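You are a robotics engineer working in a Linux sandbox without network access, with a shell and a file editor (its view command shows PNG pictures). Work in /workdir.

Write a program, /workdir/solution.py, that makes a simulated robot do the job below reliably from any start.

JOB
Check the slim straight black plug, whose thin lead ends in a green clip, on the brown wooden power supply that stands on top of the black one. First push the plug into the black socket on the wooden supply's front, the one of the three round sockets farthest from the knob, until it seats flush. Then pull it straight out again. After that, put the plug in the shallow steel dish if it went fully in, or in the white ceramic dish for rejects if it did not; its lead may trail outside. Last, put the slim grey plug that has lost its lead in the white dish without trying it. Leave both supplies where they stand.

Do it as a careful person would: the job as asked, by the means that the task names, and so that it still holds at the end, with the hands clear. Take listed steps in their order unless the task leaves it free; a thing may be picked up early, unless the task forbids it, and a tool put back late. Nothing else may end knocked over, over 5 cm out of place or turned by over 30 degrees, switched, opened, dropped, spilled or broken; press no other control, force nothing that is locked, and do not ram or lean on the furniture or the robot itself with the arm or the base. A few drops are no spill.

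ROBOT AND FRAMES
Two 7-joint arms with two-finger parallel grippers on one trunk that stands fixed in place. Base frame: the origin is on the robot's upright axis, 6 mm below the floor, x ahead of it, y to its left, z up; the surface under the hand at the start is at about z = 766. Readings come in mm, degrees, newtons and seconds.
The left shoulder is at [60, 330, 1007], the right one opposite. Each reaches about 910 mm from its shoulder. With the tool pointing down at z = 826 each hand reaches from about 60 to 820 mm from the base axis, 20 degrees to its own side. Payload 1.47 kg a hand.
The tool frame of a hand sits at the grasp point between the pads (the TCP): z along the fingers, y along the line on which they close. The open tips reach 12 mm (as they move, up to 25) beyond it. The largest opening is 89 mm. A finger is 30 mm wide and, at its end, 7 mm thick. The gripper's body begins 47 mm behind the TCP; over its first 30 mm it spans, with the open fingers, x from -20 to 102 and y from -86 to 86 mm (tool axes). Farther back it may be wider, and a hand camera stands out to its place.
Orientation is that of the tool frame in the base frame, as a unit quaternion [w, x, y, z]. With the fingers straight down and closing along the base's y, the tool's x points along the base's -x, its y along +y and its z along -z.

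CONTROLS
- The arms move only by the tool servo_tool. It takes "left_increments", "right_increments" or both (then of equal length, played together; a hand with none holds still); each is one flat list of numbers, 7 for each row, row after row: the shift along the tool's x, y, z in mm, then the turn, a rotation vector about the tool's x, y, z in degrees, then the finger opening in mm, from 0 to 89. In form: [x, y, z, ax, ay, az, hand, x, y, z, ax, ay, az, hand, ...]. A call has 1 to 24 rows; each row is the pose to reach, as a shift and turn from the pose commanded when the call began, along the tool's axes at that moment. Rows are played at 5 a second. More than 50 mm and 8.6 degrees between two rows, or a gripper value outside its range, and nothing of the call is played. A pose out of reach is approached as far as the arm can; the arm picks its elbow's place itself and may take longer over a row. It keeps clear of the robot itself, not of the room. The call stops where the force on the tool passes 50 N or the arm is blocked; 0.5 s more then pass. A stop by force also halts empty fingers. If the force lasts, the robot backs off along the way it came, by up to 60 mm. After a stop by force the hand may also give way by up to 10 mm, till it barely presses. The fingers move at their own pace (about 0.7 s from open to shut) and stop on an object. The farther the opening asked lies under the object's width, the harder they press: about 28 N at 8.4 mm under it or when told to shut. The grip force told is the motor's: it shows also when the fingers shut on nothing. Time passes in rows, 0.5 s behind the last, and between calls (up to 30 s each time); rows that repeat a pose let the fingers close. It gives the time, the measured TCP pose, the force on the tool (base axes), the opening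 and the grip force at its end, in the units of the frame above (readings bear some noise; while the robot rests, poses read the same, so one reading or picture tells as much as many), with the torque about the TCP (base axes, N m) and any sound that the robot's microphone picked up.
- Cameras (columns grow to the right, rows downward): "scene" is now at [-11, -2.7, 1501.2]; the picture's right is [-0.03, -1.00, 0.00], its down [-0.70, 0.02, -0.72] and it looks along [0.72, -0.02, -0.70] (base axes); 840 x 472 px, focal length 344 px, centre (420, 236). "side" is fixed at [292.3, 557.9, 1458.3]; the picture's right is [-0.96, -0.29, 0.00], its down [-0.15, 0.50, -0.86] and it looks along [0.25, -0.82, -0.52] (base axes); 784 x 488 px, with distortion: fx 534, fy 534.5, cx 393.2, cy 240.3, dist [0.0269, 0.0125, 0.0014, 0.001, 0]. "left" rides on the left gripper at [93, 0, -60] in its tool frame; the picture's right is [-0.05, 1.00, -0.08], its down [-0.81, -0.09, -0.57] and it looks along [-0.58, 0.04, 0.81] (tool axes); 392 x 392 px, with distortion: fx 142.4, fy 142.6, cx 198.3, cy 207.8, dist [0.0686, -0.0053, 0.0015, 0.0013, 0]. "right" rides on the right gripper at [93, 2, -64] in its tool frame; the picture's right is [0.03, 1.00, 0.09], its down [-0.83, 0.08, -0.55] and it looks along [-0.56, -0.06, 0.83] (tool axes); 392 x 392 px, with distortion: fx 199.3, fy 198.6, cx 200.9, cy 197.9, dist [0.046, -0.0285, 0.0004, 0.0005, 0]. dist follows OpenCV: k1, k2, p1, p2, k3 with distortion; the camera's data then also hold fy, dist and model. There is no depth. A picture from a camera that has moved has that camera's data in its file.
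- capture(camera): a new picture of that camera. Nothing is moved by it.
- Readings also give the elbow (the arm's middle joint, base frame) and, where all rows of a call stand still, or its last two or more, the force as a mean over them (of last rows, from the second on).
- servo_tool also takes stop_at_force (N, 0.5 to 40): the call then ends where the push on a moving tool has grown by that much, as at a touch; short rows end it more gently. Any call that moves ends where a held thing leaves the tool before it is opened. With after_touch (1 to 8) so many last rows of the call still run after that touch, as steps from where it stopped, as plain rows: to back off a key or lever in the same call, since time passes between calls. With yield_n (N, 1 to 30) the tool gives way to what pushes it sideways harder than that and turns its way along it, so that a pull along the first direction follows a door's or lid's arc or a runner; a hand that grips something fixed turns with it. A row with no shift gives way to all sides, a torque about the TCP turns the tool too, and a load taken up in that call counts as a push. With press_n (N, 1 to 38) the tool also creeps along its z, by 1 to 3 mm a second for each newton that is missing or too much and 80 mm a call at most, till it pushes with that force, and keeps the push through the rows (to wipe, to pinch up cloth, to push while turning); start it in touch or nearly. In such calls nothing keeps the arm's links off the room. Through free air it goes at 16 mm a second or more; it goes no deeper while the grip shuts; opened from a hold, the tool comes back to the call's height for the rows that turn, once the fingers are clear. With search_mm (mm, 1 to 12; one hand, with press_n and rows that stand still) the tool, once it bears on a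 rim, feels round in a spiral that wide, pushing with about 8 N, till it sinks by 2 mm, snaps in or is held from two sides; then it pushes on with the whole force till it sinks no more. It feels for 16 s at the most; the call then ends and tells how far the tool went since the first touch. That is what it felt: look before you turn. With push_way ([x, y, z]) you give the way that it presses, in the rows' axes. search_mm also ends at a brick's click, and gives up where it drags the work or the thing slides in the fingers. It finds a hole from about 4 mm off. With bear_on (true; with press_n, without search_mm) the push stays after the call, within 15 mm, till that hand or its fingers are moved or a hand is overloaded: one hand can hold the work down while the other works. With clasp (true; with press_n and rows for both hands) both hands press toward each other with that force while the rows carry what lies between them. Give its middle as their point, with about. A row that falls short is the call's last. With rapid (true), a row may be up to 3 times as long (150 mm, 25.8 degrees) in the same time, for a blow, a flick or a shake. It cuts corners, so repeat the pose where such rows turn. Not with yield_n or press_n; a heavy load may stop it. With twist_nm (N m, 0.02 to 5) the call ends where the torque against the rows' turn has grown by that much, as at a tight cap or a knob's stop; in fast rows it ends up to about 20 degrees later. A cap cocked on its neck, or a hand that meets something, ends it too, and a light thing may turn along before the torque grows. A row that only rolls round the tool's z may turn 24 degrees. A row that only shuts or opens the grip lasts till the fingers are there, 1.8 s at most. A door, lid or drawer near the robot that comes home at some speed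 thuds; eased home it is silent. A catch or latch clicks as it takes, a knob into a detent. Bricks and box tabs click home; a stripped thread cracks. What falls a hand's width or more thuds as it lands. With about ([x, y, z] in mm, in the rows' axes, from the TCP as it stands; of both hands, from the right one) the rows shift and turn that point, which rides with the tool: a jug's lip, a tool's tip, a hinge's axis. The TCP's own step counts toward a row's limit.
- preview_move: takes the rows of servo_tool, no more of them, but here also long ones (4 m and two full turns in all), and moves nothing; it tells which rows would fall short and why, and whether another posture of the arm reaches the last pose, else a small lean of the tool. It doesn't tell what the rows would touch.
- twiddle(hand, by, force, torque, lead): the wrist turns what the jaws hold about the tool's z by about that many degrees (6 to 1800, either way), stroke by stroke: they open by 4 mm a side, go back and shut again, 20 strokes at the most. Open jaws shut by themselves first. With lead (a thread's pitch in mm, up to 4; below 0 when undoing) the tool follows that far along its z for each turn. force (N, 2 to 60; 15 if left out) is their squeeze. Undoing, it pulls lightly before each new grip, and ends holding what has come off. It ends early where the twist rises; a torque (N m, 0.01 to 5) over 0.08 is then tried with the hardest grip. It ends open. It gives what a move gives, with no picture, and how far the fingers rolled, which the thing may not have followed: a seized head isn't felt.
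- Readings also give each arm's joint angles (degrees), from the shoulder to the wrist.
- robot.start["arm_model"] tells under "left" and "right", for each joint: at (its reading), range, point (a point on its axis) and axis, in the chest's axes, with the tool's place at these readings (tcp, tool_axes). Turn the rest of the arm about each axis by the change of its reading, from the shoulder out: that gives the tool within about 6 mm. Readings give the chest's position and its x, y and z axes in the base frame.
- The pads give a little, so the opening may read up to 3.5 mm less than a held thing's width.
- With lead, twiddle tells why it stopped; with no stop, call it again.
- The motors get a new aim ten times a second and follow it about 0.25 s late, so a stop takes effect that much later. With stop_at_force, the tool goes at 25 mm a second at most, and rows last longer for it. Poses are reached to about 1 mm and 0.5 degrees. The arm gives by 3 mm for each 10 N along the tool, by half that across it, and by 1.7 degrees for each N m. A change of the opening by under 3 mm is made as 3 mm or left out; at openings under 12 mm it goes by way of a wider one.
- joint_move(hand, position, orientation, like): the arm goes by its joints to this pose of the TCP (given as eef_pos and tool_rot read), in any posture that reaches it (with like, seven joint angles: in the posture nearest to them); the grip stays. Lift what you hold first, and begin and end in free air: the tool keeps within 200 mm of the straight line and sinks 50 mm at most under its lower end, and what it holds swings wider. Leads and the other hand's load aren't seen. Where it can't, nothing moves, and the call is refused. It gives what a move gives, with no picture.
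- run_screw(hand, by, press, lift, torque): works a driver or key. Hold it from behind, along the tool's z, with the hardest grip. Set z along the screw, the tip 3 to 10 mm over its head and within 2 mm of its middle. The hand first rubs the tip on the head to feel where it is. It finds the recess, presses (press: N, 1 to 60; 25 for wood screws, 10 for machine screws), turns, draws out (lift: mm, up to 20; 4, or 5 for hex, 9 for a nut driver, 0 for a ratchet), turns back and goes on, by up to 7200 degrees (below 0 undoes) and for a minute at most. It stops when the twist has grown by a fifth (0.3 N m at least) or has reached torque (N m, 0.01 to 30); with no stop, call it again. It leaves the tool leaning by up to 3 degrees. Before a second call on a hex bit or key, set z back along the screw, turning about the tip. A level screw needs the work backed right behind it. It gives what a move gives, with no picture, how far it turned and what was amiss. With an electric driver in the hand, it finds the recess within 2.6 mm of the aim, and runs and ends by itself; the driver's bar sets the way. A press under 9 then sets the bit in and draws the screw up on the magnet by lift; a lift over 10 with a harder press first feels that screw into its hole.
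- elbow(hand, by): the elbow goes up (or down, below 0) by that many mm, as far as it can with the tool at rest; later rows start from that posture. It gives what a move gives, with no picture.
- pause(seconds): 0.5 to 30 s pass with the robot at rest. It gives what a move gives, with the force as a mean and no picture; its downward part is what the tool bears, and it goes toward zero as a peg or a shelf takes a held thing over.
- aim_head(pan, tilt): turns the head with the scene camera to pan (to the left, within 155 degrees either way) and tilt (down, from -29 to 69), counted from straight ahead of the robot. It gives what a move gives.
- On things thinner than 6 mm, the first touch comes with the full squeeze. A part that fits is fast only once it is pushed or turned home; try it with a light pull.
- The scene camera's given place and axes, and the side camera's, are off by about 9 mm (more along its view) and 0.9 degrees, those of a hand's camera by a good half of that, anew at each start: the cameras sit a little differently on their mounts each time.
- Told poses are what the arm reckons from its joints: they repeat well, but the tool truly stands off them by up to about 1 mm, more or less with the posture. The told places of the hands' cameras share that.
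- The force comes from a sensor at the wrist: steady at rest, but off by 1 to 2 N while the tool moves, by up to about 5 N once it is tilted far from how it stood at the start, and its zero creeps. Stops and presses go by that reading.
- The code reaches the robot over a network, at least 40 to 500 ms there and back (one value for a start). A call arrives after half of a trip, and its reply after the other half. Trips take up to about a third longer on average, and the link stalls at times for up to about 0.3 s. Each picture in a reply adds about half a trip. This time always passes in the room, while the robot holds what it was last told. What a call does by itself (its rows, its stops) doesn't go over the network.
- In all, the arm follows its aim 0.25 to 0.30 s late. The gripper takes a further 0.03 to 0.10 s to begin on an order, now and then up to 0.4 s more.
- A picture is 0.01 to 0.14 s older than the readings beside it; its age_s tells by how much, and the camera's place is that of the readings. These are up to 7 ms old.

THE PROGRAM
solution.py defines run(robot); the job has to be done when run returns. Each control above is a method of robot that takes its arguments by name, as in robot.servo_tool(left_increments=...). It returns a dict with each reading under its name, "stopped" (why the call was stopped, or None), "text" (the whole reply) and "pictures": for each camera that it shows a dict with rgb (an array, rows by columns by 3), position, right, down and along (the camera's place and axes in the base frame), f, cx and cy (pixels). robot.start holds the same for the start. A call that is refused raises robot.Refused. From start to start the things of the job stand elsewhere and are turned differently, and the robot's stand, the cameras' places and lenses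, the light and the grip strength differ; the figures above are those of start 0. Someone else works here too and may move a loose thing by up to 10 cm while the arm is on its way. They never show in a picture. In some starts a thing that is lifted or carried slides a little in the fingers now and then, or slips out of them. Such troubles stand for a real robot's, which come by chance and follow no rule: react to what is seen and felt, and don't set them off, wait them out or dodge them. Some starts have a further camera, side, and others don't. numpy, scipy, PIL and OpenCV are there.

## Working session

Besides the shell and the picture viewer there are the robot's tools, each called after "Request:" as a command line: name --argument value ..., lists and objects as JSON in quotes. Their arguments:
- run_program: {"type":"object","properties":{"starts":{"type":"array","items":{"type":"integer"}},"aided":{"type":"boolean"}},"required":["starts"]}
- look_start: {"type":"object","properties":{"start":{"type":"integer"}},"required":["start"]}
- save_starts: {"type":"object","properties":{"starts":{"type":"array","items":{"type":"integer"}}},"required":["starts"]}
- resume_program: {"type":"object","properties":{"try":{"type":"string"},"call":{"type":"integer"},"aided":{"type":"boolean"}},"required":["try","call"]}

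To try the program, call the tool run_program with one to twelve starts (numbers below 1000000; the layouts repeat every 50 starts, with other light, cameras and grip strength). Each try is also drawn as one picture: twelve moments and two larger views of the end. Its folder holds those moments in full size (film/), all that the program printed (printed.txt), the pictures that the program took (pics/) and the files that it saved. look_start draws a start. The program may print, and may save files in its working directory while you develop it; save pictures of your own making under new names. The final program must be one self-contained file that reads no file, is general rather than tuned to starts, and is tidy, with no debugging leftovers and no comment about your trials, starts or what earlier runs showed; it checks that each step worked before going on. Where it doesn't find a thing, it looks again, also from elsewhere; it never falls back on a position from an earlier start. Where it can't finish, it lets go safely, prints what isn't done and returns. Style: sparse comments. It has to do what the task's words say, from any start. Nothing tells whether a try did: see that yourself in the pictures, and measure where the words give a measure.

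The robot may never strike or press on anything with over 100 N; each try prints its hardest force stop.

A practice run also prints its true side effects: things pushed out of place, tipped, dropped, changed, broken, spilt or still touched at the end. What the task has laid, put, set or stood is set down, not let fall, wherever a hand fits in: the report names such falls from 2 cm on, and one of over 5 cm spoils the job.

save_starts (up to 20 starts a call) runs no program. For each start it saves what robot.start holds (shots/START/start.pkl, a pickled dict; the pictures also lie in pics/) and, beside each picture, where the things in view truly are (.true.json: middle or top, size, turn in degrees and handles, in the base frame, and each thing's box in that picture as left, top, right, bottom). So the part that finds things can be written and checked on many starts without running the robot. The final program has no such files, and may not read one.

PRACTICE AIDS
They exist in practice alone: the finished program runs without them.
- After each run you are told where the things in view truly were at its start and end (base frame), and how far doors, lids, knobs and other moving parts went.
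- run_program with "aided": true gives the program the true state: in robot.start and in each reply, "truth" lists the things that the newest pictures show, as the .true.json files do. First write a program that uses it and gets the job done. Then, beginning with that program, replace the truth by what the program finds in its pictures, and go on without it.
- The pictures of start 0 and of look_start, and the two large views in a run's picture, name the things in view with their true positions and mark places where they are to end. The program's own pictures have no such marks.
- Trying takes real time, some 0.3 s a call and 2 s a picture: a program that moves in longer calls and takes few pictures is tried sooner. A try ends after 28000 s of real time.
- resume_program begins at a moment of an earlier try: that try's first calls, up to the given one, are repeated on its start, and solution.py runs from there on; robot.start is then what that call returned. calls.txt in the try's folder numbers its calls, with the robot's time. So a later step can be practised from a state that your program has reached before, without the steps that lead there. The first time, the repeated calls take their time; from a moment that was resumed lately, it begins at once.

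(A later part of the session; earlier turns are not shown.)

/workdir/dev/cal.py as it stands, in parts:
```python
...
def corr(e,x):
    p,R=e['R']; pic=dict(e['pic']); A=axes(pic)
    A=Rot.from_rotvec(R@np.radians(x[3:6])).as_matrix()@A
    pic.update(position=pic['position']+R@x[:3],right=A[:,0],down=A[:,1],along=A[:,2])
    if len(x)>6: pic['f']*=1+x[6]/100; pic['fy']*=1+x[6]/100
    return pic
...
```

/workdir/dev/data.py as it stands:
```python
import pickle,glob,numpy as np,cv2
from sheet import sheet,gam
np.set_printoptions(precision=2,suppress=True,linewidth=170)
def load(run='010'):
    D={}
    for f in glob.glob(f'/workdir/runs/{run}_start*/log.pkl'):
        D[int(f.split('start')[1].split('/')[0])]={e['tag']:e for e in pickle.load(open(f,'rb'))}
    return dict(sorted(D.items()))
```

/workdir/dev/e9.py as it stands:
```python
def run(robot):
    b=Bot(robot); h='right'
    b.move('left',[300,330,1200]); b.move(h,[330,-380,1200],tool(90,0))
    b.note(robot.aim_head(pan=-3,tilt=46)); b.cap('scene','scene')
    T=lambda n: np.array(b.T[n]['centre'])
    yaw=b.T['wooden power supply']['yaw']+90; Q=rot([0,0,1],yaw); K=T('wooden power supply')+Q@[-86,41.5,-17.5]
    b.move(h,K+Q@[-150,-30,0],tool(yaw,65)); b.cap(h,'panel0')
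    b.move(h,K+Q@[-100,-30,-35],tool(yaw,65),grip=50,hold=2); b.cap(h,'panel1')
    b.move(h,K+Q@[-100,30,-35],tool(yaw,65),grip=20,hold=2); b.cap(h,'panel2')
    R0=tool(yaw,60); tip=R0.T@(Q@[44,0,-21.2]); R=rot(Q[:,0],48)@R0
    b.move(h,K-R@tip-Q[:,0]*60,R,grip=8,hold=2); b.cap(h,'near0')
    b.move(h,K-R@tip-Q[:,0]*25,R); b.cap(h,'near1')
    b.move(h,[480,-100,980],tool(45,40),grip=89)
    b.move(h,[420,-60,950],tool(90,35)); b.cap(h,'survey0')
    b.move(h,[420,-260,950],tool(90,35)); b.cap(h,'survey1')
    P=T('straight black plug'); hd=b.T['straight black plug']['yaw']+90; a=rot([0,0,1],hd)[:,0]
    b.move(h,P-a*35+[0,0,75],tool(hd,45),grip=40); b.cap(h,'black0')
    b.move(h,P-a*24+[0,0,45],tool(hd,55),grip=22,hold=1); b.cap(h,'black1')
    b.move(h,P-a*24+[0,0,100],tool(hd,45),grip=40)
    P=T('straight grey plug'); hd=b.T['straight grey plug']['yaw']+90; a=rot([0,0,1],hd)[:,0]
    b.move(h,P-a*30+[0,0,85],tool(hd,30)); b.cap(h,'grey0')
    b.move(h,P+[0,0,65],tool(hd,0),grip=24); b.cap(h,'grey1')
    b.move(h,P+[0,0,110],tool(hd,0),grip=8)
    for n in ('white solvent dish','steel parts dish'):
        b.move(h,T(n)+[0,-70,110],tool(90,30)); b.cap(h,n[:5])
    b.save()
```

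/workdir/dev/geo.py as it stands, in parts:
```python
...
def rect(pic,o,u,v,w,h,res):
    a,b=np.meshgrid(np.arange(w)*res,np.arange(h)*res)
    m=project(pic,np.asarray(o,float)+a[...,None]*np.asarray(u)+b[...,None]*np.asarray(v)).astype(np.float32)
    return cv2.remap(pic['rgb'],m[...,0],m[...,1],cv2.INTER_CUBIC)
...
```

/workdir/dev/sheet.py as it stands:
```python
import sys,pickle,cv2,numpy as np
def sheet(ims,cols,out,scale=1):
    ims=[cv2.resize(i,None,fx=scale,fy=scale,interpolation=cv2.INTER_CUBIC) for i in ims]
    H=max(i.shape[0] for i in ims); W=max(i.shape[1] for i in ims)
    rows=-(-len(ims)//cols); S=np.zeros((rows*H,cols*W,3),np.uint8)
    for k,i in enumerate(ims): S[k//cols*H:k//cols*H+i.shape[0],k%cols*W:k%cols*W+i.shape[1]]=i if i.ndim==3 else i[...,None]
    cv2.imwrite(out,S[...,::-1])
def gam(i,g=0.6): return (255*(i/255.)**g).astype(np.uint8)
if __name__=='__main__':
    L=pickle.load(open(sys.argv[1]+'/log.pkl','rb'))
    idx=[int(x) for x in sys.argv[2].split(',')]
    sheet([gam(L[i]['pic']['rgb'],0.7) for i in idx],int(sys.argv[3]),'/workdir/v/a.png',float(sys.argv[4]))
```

```bash
cd /workdir/dev; python3 -c "
from cal import *
D=load(); X=pickle.load(open('ba.pkl','rb')); ims=[]
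for s,tag in ((10,'panel1'),(2,'panel1')):
    e=D[s][tag]; t=e['T']['wooden power supply']; Q=Rot.from_euler('z',t['yaw']+90,degrees=True).as_matrix()
    K=np.array(t['centre'])+Q@[-86,41.5,-17.5]; Q=Q@Rot.from_euler('x',2.6,degrees=True).as_matrix()
    im=gam(rect(corr(e,X[s]),K+Q@[0,40,70],-Q[:,1],-Q[:,2],800,560,.2),.6)
    for k in range(0,800,50):
        for j in range(0,560,50): im[j:j+2,k:k+2]=(0,255,0)
    ims.append(im)
for s,tag in ((10,'panel0'),):
    e=D[s][tag]; t=e['T']['wooden power supply']; Q=Rot.from_euler('z',t['yaw']+90,degrees=True).as_matrix()
    K=np.array(t['centre'])+Q@[-86,41.5,-17.5]
    im=gam(rect(corr(e,X[s]),K+Q@[-9,100,40],-Q[:,1],-Q[:,2],800,560,.4),.6)
    Q=Q@Rot.from_euler('x',2.6,degrees=True).as_matrix()
    im2=gam(rect(corr(e,X[s]),K+Q@[200,100,53],-Q[:,1],-Q[:,0],800,560,.4),.8)
    for i in (im,im2):
      for k in range(0,800,50):
        for j in range(0,560,50): i[j:j+2,k:k+2]=(0,255,0)
      ims.append(i)
sheet(ims,2,'../v/a.png',1)
for s in D:
    T=D[s]['steel']['T']; t=T['wooden power supply']; Q=Rot.from_euler('z',t['yaw']+90,degrees=True).as_matrix()
    print(s,Q.T@(np.array(T['dc power supply']['centre'])-t['centre']),T['dc power supply']['yaw']-t['yaw'],t['centre'][2]-T['white solvent dish']['foot_top_z'][0],T['wooden supply knob']['axis'],T['wooden supply switch']['axis'])
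"
```

```text
0 [ -20.34    9.3  -104.  ] 0.0 174.0 [1.0, -0.03, 0.0] [0.03, 1.0, 0.05]
1 [ -23.17    9.6  -104.  ] 3.0 174.0 [1.0, -0.01, 0.0] [0.01, 1.0, 0.04]
2 [ -20.5    10.09 -105.  ] 0.0 174.0 [1.0, 0.05, 0.0] [-0.05, 1.0, 0.05]
3 [ -23.13    9.63 -104.  ] 2.0 173.0 [0.99, -0.11, 0.0] [0.11, 0.99, 0.05]
4 [ -20.97   10.21 -104.  ] 0.0 173.0 [1.0, -0.09, 0.0] [0.09, 0.99, 0.05]
5 [ -21.19   10.63 -105.  ] 1.0 174.0 [1.0, -0.01, 0.0] [0.01, 1.0, 0.05]
6 [ -23.84    9.42 -104.  ] 3.0 174.0 [1.0, 0.01, 0.0] [-0.01, 1.0, 0.05]
7 [ -24.53   11.09 -105.  ] 3.0 174.0 [0.99, -0.13, 0.0] [0.13, 0.99, 0.05]
8 [ -20.05   10.15 -104.  ] 0.0 173.0 [1.0, 0.1, 0.0] [-0.1, 0.99, 0.05]
9 [ -20.37   10.3  -104.  ] 0.0 174.0 [1.0, -0.04, 0.0] [0.04, 1.0, 0.05]
10 [ -24.13    9.53 -105.  ] 3.0 174.0 [0.99, -0.11, 0.0] [0.11, 0.99, 0.04]
11 [ -20.22    9.8  -105.  ] 0.0 174.0 [1.0, 0.08, 0.0] [-0.08, 1.0, 0.05]
```

View /workdir/v/a.png

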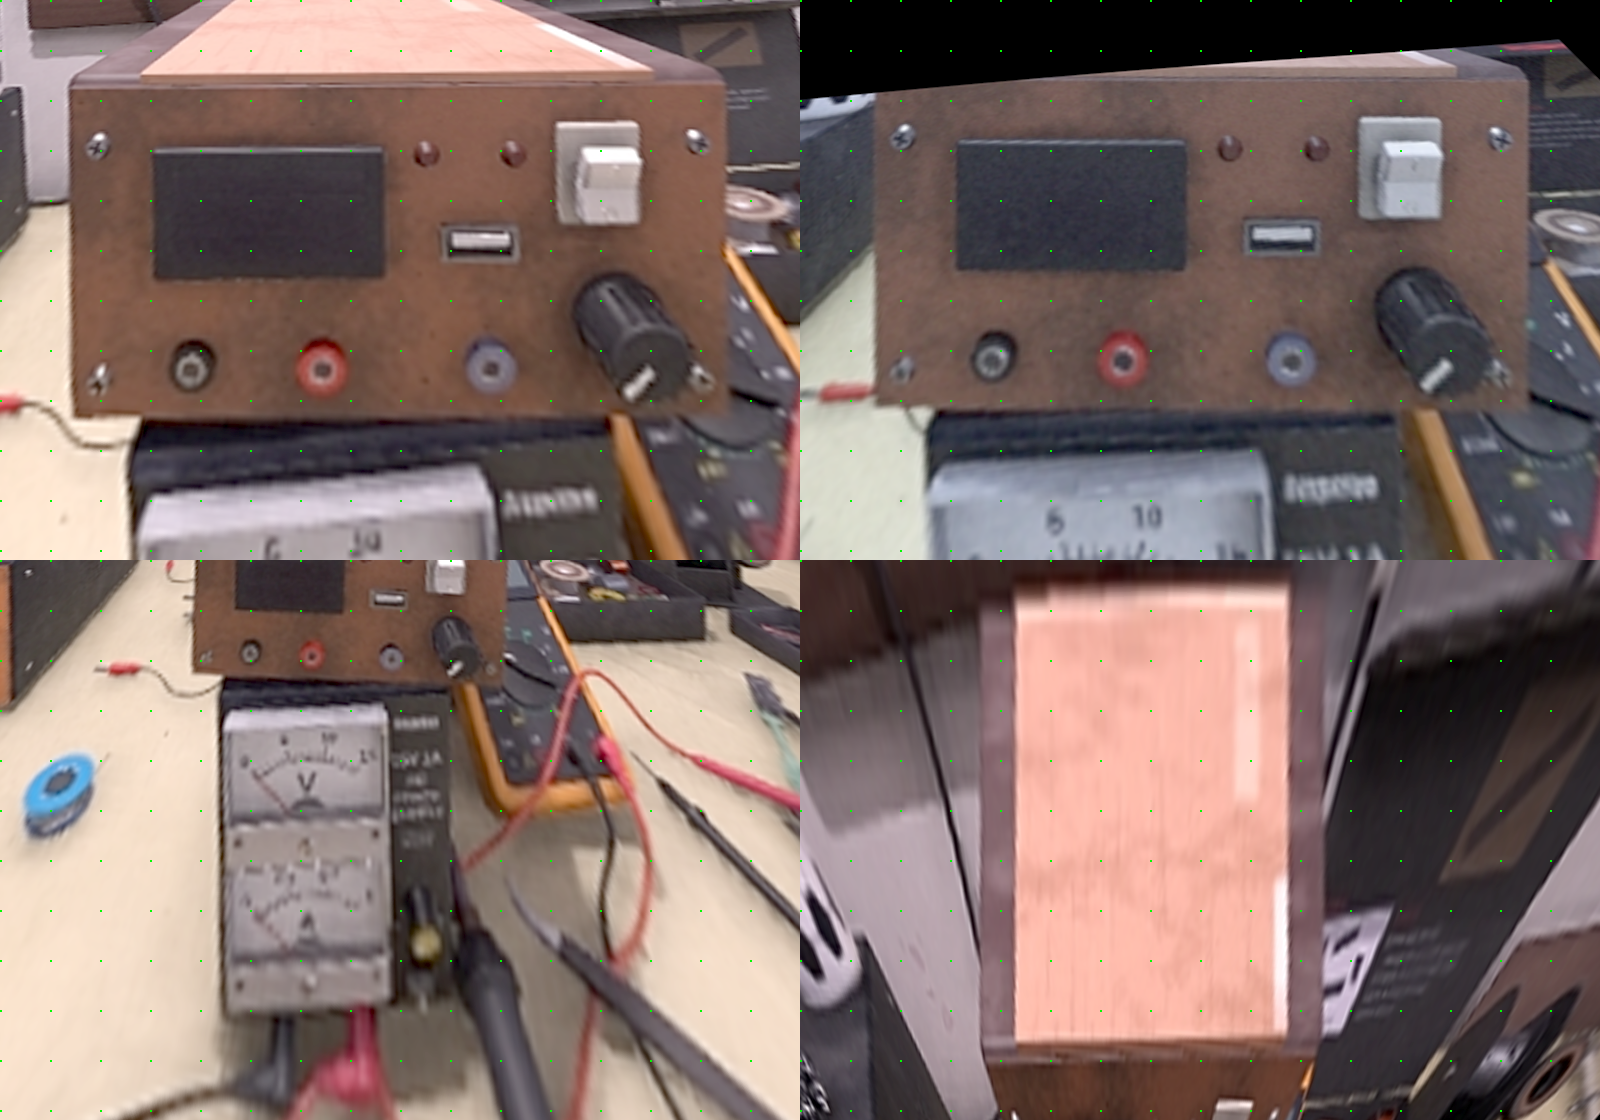

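```bash
cd /workdir/dev; python3 -c "
from cal import *
D=load(); X=pickle.load(open('ba.pkl','rb')); ims=[]
for tag,n in (('scene','steel parts dish'),('steel','steel parts dish'),('scene','white solvent dish'),('white','white solvent dish')):
  for s in D:
    e=D[s][tag]; t=e['T'][n]; c=np.array(t['centre']); c[2]=t['foot_top_z'][1]
    ims.append(gam(rect(e['pic'] if tag=='scene' else corr(e,X[s]),c+[65,65,0],[0,-1,0],[-1,0,0],130,130,1),.7))
sheet(ims,12,'../v/a.png',1)
cv2.imwrite('../v/b.png',np.hstack([D[7]['scene']['pic']['rgb'][40:432,100:740],D[9]['survey0']['pic']['rgb'],D[9]['survey1']['pic']['rgb']])[...,::-1])
"
```

```text
(no output)
```

View /workdir/v/a.png

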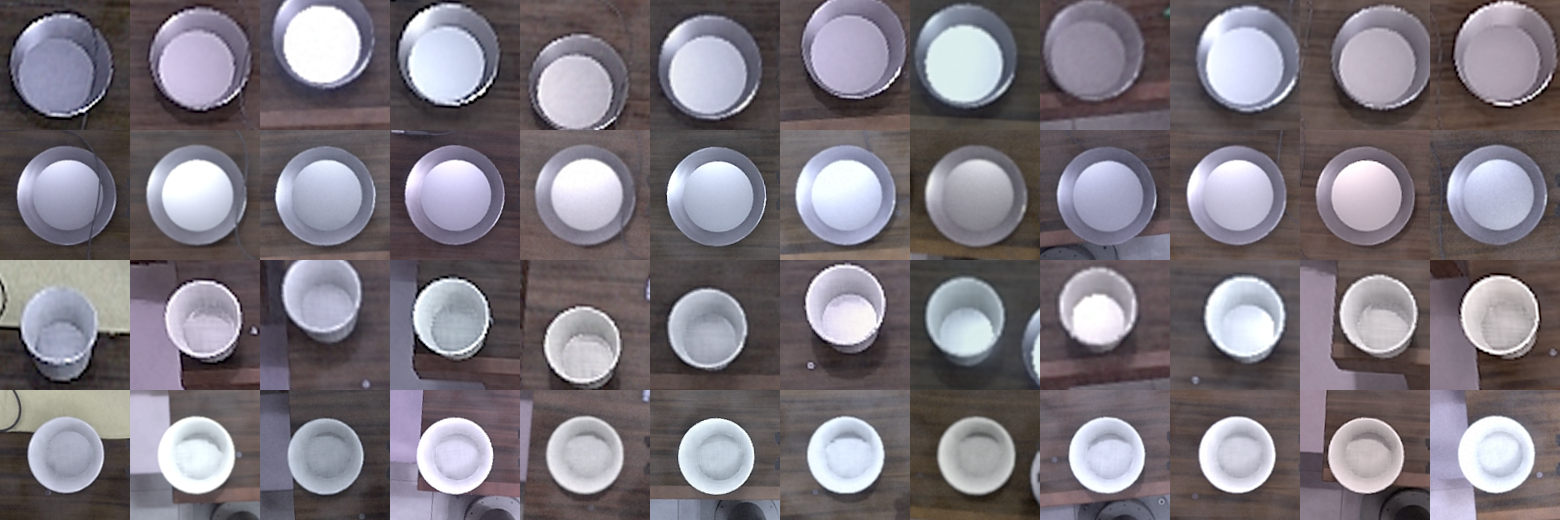

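View /workdir/v/b.png

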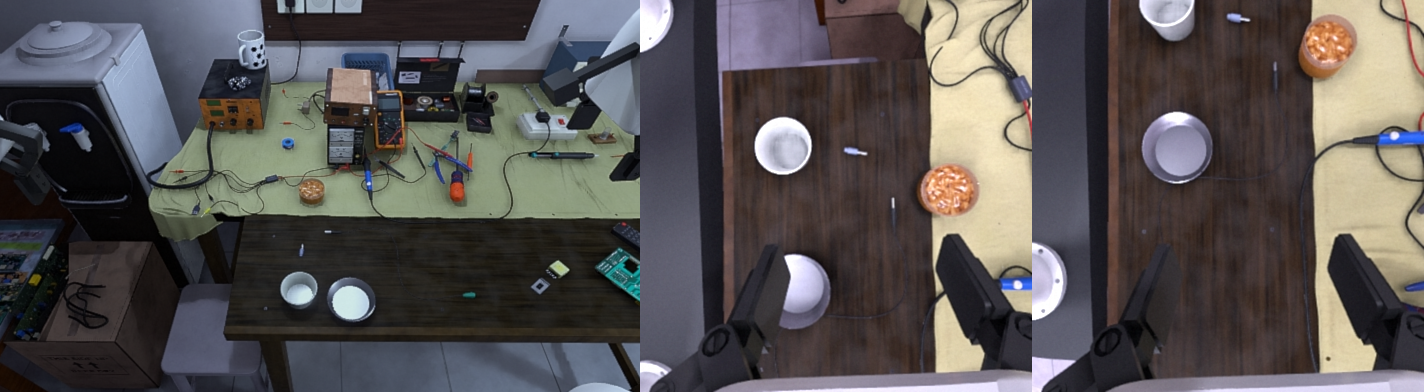

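```bash
cd /workdir/dev; cat > vision.py <<'E'
"""Try the black plug in the wooden supply's black socket, then sort both plugs into the dishes.

Lengths are in mm, angles in degrees and forces in N.
"""
import itertools
from collections import namedtuple

import cv2
import numpy as np
from scipy.optimize import minimize
from scipy.spatial.transform import Rotation

X, Y, Z = np.eye(3)

# Shapes. The supply's frame has its origin at the black socket, x into the case and y to the left.
BROWN, DARK, PALE, PINK = (140, 100, 85), (70, 70, 76), (190, 190, 195), (235, 185, 175)
WOOD, METAL = (105, 95, 88), (205, 205, 210)
FRONT = (-106.4, 24, -10.8, 53.5)
SOCKET_HEIGHT, CASE_TOP, CASE_ROLL = 156.5, 55, 2.7
Part = namedtuple('Part', 'y z half_y half_z is_round height colour')
FRONT_PARTS = (
    Part(0, 0, 4.3, 4.3, True, 2.8, DARK),
    Part(-25.9, 0, 5, 5, True, 2.8, (185, 80, 80)),
    Part(-58.8, 0, 5, 5, True, 2.8, (105, 108, 140)),
    Part(-15.4, 30.3, 22.8, 12.4, False, 2, DARK),
    Part(-57.1, 23.5, 7.6, 3.5, False, 1, (95, 95, 98)),
    Part(-80.5, 37.4, 8.2, 9.9, False, 2, (170, 170, 170)),
    Part(-83.5, 9, 7.5, 7.5, True, 13, DARK),
)
FRONT_MARKS = (
    Part(0, 0, 3, 3, True, 2.8, (140, 140, 140)),
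    Part(0, 0, 2, 2, True, 2.8, DARK),
    Part(-25.9, 0, 3, 3, True, 2.8, (170, 150, 150)),
    Part(-25.9, 0, 2, 2, True, 2.8, DARK),
    Part(-58.8, 0, 3, 3, True, 2.8, (150, 150, 155)),
    Part(-58.8, 0, 2, 2, True, 2.8, DARK),
    Part(-57.1, 24.2, 6, 1.3, False, 1, PALE),
)
# A plug's sections run back from its tip: (from, to, radius, colour).
Plug = namedtuple('Plug', 'name sections length radius middle')
BLACK = Plug('black plug', ((0, 14.5, 2, METAL), (14.5, 37, 4.3, DARK), (37, 43, 3, DARK), (43, 60, 1, DARK)),
             43, 4.4, 27)
GREY = Plug('grey plug', ((0, 13.5, 2, METAL), (13.5, 28, 4.4, (170, 172, 210)), (28, 33.5, 3.3, (170, 172, 210))),
            33, 4.2, 21)
Dish = namedtuple('Dish', 'name radius height floor_radius')
STEEL = Dish('steel dish', 49.5, 19, 37)
WHITE = Dish('white dish', 37.5, 35, 25)


def turn(axis, degrees):
    return Rotation.from_rotvec(np.multiply(axis, degrees), degrees=True).as_matrix()


def ahead(heading):
    return turn(Z, heading) @ X


def grid(*ranges):
    return np.stack(np.meshgrid(*ranges, indexing='ij'), -1).astype(float)


def span(half, step):
    return np.arange(-(half // step), half // step + 1) * step


def blur(image, sigma):
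    return cv2.GaussianBlur(np.float32(image), (0, 0), sigma)


def likeness(seen, model):
    """Normalised correlation of colour lists, damped where the picture is featureless."""
    seen = seen - seen.mean(-2, keepdims=True)
    model = model - model.mean(0)
    spread = (seen ** 2).mean((-1, -2)) + 16
    return (seen * model).mean((-1, -2)) / np.sqrt(spread * (model ** 2).mean())


def climb(score, start, steps):
    """The nearest maximum of score and its value; entries whose step is 0 stay fixed."""
    basis = np.diag(np.array(steps, float))[np.flatnonzero(steps)]
    simplex = np.vstack([np.zeros(len(basis)), np.eye(len(basis))])
    best = minimize(lambda v: -score(start + v @ basis), simplex[0], method='Nelder-Mead',
                    options=dict(initial_simplex=simplex, xatol=0.02, fatol=1e-5, maxfev=600))
    return start + best.x @ basis, -best.fun


class View:
    """A picture that can be sampled at points of the base frame."""

    def __init__(self, picture, shift=0):
        self.image = np.float32(255 * (picture['rgb'] / 255) ** 0.6)
        self.eye = np.array(picture['position'], float) + shift
        self.axes = np.column_stack([picture[key] for key in ('right', 'down', 'along')])
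        self.focal = picture['f'], picture.get('fy', picture['f'])
        self.centre = picture['cx'], picture['cy']
        self.dist = picture.get('dist', [0] * 5)

    def sample(self, points):
        local = (points - self.eye) @ self.axes
        depth = np.maximum(local[..., 2], 1)
        x, y = local[..., 0] / depth, local[..., 1] / depth
        k1, k2, p1, p2, k3 = self.dist
        r = np.minimum(x * x + y * y, 2.5)
        gain = 1 + r * (k1 + r * (k2 + r * k3)) + 2 * np.clip(p1 * y + p2 * x, -0.1, 0.1)
        u = self.focal[0] * (x * gain + p2 * r) + self.centre[0]
        v = self.focal[1] * (y * gain + p1 * r) + self.centre[1]
        maps = [np.float32(m).reshape(-1, m.shape[-1]) for m in (u, v)]
        return cv2.remap(self.image, *maps, cv2.INTER_LINEAR, borderValue=WOOD).reshape(points.shape)

    def pixel_size(self, point):
        return np.linalg.norm(point - self.eye) / self.focal[0]


def finger_outline(gap):
    """Points on the fingertips' outline in the tool frame, and the way outward at each."""
    tip = np.array([0, gap / 2, np.sqrt(55 ** 2 - (gap / 2 - 9) ** 2) - 31])
    edges = (((15.5, 2.5, 0), (15.5, 6.5, 0), (0.7, 0, 0.7)), ((15.5, 7, -1), (15.5, 7, -9), (0, 1, 0)),
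             ((12, 0, -1), (-12, 0, -1), (0, -0.7, 0.7)), ((-15, 0, -4), (-15, 0, -22), (-0.7, -0.7, 0)))
    points = np.vstack([np.linspace(a, b, 10) + tip for a, b, _ in edges])
    outward = np.repeat([way for _, _, way in edges], 10, axis=0)
    return np.vstack([points, points * [1, -1, 1]]), np.vstack([outward, outward * [1, -1, 1]])


def find_mount(shots):
    """How far the hand camera sits from its told place (tool axes), by the fingers it sees."""
    mount = np.zeros(3)
    for half, step, width in ((18, 1.5, 1.6), (2.5, 0.5, 0.8), (0.8, 0.1, 0.6)):
        tries = mount + grid(*[span(half, step)] * 3).reshape(-1, 1, 3)
        score = 0
        for view, (place, axes), gap in shots:
            points, outward = finger_outline(gap)
            outer, inner = (view.sample(place + (points + side * outward - tries) @ axes.T).mean(-1)
                            for side in (width, -width))
            score = score + np.tanh((outer - inner) * width / 100).mean(1) / len(shots)
        mount = tries[score.argmax(), 0]
    return mount, score.max()


def supply_axes(pose):
    return turn(Z, pose[3]) @ turn(X, pose[4])


def paint_front(points, eye):
    """Colours seen from eye at points of the supply's front plane, both in the supply's frame."""
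    colours = np.full(points.shape, BROWN, np.float32)
    slope = (eye - points) / -eye[0]
    layers = [(part, level) for part in FRONT_PARTS for level in np.linspace(0, part.height, 7)]
    for part, level in layers + [(mark, mark.height) for mark in FRONT_MARKS]:
        off = abs((points + level * slope)[..., 1:] - [part.y, part.z]) / [part.half_y, part.half_z]
        colours[(np.linalg.norm(off, axis=-1) if part.is_round else off.max(-1)) < 1] = part.colour
    return colours


def stack_model():
    """Coloured points on the wooden supply's front and top and on the black supply's front."""
    front = grid([0], np.arange(-103, 24, 5), np.arange(-5, 53, 7)).reshape(-1, 3)
    top = grid(np.arange(6, 172, 20), np.arange(-99, 20, 11.6), [CASE_TOP]).reshape(-1, 3)
    below = grid([-9], np.arange(-70, 10, 12), np.arange(-130, -12, 16)).reshape(-1, 3)
    colours = (paint_front(front, np.array([-500, -40, 350])),
               np.where(abs(top[:, 1:2] + 41) < 52, PINK, (125, 100, 108)),
               np.where((below[:, 1:2] > -54) & (below[:, 2:] < -24), (170, 170, 175), DARK))
    return np.vstack([front, top, below]), np.vstack(colours)


def find_stack(view, places, yaws, free_height):
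    """Rough pose (x, y, z, yaw, roll) of the wooden supply among the given ones, and its score."""
    points, colours = stack_model()
    found = []
    places = places.reshape(-1, 1, 3)
    for yaw, some in itertools.product(yaws, np.array_split(places, 1 + len(places) // 1000)):
        scores = likeness(view.sample(some + points @ supply_axes([0, 0, 0, yaw, CASE_ROLL]).T), colours)
        found.append((scores.max(), *some[scores.argmax(), 0], yaw, CASE_ROLL))
    return climb(lambda pose: likeness(view.sample(pose[:3] + points @ supply_axes(pose).T), colours),
                 np.array(max(found)[1:]), (4, 4, 4 * free_height, 3, 0))


def fit_front(views, pose, free_turn):
    """Exact pose of the wooden supply from the parts on its front, and its score."""
    step = 0.4
    points = grid([0], np.arange(*FRONT[:2], step), np.arange(*FRONT[2:], step))[0]
    sparse = points[::2, ::2]
    patches = [(abs(sparse[..., 1:] - [part.y, part.z]) < [part.half_y + 4, part.half_z + 4]).all(-1)
               for part in FRONT_PARTS[:-1]]
    used = np.any(patches, axis=0)
    sparse, patches = sparse[used], [patch[used] for patch in patches]

    def score(pose):
        seen = [view.sample(pose[:3] + sparse @ supply_axes(pose).T) for view in views]
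        return np.mean([likeness(a[patch], b[patch]) for a, b in zip(seen, models) for patch in patches])

    for sigma in (2, 0.7, 0.7):
        eyes = [(view.eye - pose[:3]) @ supply_axes(pose) for view in views]
        models = [blur(paint_front(points, eye), sigma / step)[::2, ::2][used] for eye in eyes]
        pose, quality = climb(score, pose, sigma * np.array([1, 1, 1, free_turn, free_turn / 2]))
    return pose, quality


def find_dish(view, dish, places):
    """The place among the given ones where the dish's rim shows best, and its score."""
    outward = np.array([ahead(heading) for heading in range(0, 360, 10)])

    def score(feet, width):
        rim = feet[..., None, :] + dish.height * Z
        inner, outer = (view.sample(rim + outward * (dish.radius + side)) for side in (-width, width))
        floor = view.sample(feet[..., None, :] + outward * 0.7 * dish.floor_radius + dish.height / 2 * Z)
        edge = np.tanh((inner - outer) @ [-0.5, 0, 1.5] / 20).mean(-1)
        bright = np.tanh((floor - outer)[..., 2] / 20).mean(-1)
        return np.minimum(edge, bright) + edge / 10

    places = places.reshape(-1, 3)
    scores = np.concatenate([score(some, 4) for some in np.array_split(places, 1 + len(places) // 5000)])
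    near = places[scores.argmax()] + grid(span(6, 0.5), span(6, 0.5), [0]).reshape(-1, 3)
    scores = (score(near, 4) + score(near, 1.5)) / 2
    return near[scores.argmax()], scores.max()


def plug_model(plug, ground, step, sigma):
    """Points round a plug whose tip is at the origin and points along x, and their colours."""
    fine = grid(np.arange(-plug.length - 6, 7, step / 3), span(8, step / 3), [0])[:, :, 0]
    colours = np.full(fine.shape, ground, np.float32)
    for start, end, radius, colour in plug.sections:
        colours[(-fine[..., 0] >= start) & (-fine[..., 0] < end) & (abs(fine[..., 1]) < radius)] = colour
    return fine[1::3, 1::3], np.ascontiguousarray(blur(colours, 3 * sigma / step)[1::3, 1::3])


def plug_score(view, points, colours, pose):
    seen = view.sample(pose[:3] + points @ turn(Z, pose[3]).T)
    return likeness(seen.reshape(-1, 3), colours.reshape(-1, 3))


def find_plugs(view, plug, ground, centre, reach, count=1):
    """The likeliest poses (tip x, y, z and heading) of a plug lying level with centre, with their scores."""
    sigma = 0.6 * view.pixel_size(centre)
    step = np.clip(sigma, 0.8, 1.5)
    points, colours = plug_model(plug, ground, step, max(sigma, 0.9))
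    model = colours - colours.mean((0, 1))
    rows, cols = points.shape[:2]
    area = grid(span(reach + 30, step), span(reach + 10, step), [0])[:, :, 0]
    peaks = []
    for heading in range(0, 360, 10):
        seen = view.sample(centre + area @ turn(Z, heading).T)
        match = cv2.matchTemplate(seen, model, cv2.TM_CCORR) / model.size
        mean, square = (cv2.blur(a, (cols, rows), anchor=(0, 0))[:1 - rows, :1 - cols] for a in (seen, seen ** 2))
        match /= np.sqrt(((square - mean ** 2).mean(-1) + 16) * model.var())
        top = np.argwhere(match >= cv2.dilate(match, np.ones((15, 15))))
        for i, j in top[np.argsort(-match[tuple(top.T)])[:count]]:
            peaks.append((match[i, j], *(centre + turn(Z, heading) @ (area[i, j] - points[0, 0])), heading))
    points, colours = plug_model(plug, ground, 0.5, sigma)
    found = []
    for peak in sorted(peaks, reverse=True):
        if len(found) < count and all(np.linalg.norm(pose[:3] - peak[1:4]) > 20 for pose, _ in found):
            found.append(climb(lambda pose: plug_score(view, points, colours, pose), np.array(peak[1:]), (1, 1, 0, 4)))
    return sorted(found, key=lambda item: -item[1])
E
cat > t1.py <<'E'
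from data import *; from vision import *; import time
D=load(); X_=pickle.load(open('ba.pkl','rb')); out={}
for s in D:
    d=D[s]; T=d['steel']['T']; t0=time.time()
    m,q=find_mount([(View(d[t]['pic']),d[t]['R'],d[t]['gap'][1]) for t in ('panel0','panel1')])
    V={t:View(e['pic'],e['R'][1]@m if t!='scene' else 0) for t,e in d.items()}
    t=T['wooden power supply']; yaw=t['yaw']+90; K=np.r_[t['centre']+turn(Z,yaw)@[-86,41.5,-17.5],yaw,2.7]
    p0,q0=find_stack(V['scene'],grid(np.arange(500,950,8),np.arange(-450,350,8),[760+156]),(-15,0,15),0)
    p1,q1=find_stack(V['panel0'],p0[:3]+grid(span(48,4),span(36,4),span(20,4)),[p0[3]],1)
    p2,q2=fit_front([V['panel0']],p1,1)
    p3,q3=fit_front([V[t] for t in ('panel0','panel1','panel2')],p2,1)
    p4,q4=fit_front([V['near0']],p3,0); p5,q5=fit_front([V['near1']],p3,0)
    out[s]=(m,p3)
    print(s,np.array([q,q0,q1,q2,q3,q4,q5]),(p0-K)[:4].round(),(p1-K)[:4].round(),p3-K,(p4-p3)[:3],(p5-p3)[:3],round(time.time()-t0))
pickle.dump(out,open('t1.pkl','wb'))
E
python3 t1.py
```

```text
0 [0.31 0.92 0.54 0.77 0.63 0.74 0.73] [15.  1. -6.  1.] [ 9. -4. -4.  1.] [-1.23 -0.13 -0.81 -0.38 -0.16] [0.09 0.61 0.3 ] [0.11 0.7  0.04] 5
1 [0.26 0.9  0.8  0.72 0.65 0.67 0.59] [13. -6. -6.  2.] [ 6. -4. -3.  2.] [-0.41  0.2  -0.36  0.73  0.11] [ 1.42  0.36 -0.69] [ 0.82  0.16 -1.04] 5
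2 [0.34 0.92 0.88 0.74 0.71 0.76 0.68] [41. -6.  2.  0.] [ 8. -2. -1.  1.] [0.31 0.64 0.83 0.22 0.14] [ 0.93  0.68 -1.47] [ 1.04  0.9  -1.97] 5
3 [0.27 0.89 0.91 0.73 0.63 0.76 0.7 ] [ 26.   6. -10.   1.] [ 4. -3. -2.  2.] [-0.64  1.64 -0.94 -0.41  0.08] [ 0.05  1.12 -0.23] [ 0.32  1.01 -0.62] 5
4 [0.3  0.85 0.91 0.67 0.66 0.64 0.57] [-39.   9.  10.   1.] [ 7. -1. -2.  0.] [ 0.14  1.59 -0.97 -0.11 -0.49] [0.72 0.64 0.35] [ 0.8   0.77 -0.45] 5
5 [0.35 0.93 0.5  0.76 0.63 0.74 0.73] [ 26.   2. -10.   1.] [12. -5. -7.  0.] [ 0.46 -0.45 -2.4  -0.69 -0.64] [-1.17  0.84  0.43] [-1.22  0.72  1.02] 5
6 [0.34 0.89 0.87 0.72 0.67 0.69 0.6 ] [ 67.  -9. -10.   1.] [15. -3. -4. -0.] [-1.94  1.46  0.85  0.68  0.28] [ 1.96 -0.39 -1.23] [ 2.67 -0.99 -2.94] 5
7 [0.21 0.91 0.92 0.72 0.72 0.71 0.66] [16. 15.  4.  2.] [ 3. -3.  0. -1.] [ 1.18 -1.78 -0.99 -2.99 -1.23] [-1.    0.16 -0.18] [-0.67  0.19  0.13] 5
8 [0.33 0.9  0.91 0.72 0.7  0.7  0.64] [ 7.  8.  4. -1.] [ 8. -1. -1.  0.] [-0.59  1.29  0.31 -0.82 -0.06] [ 1.24 -0.17 -0.66] [ 0.97  0.23 -1.34] 6
9 [0.32 0.92 0.64 0.76 0.7  0.79 0.72] [ 39. -20.  -8.   0.] [ 41. -13. -24.   1.] [ 0.48  0.56  0.51 -0.33 -0.35] [ 0.52 -0.55 -0.97] [ 0.82 -0.67 -1.3 ] 5
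10 [0.39 0.9  0.91 0.7  0.69 0.69 0.58] [ 19. -21.   2.  -0.] [ 6. -2. -2.  0.] [-0.37  1.02 -0.38 -0.06 -0.03] [ 0.43  0.09 -0.72] [ 0.4  -0.46 -0.7 ] 5
11 [0.34 0.93 0.68 0.8  0.72 0.79 0.74] [15. -7.  8. -1.] [ 26.  -4. -14.   3.] [ 0.8   0.91 -0.75 -0.44 -0.09] [0.25 0.02 0.17] [ 0.11 -0.03  0.01] 5
```

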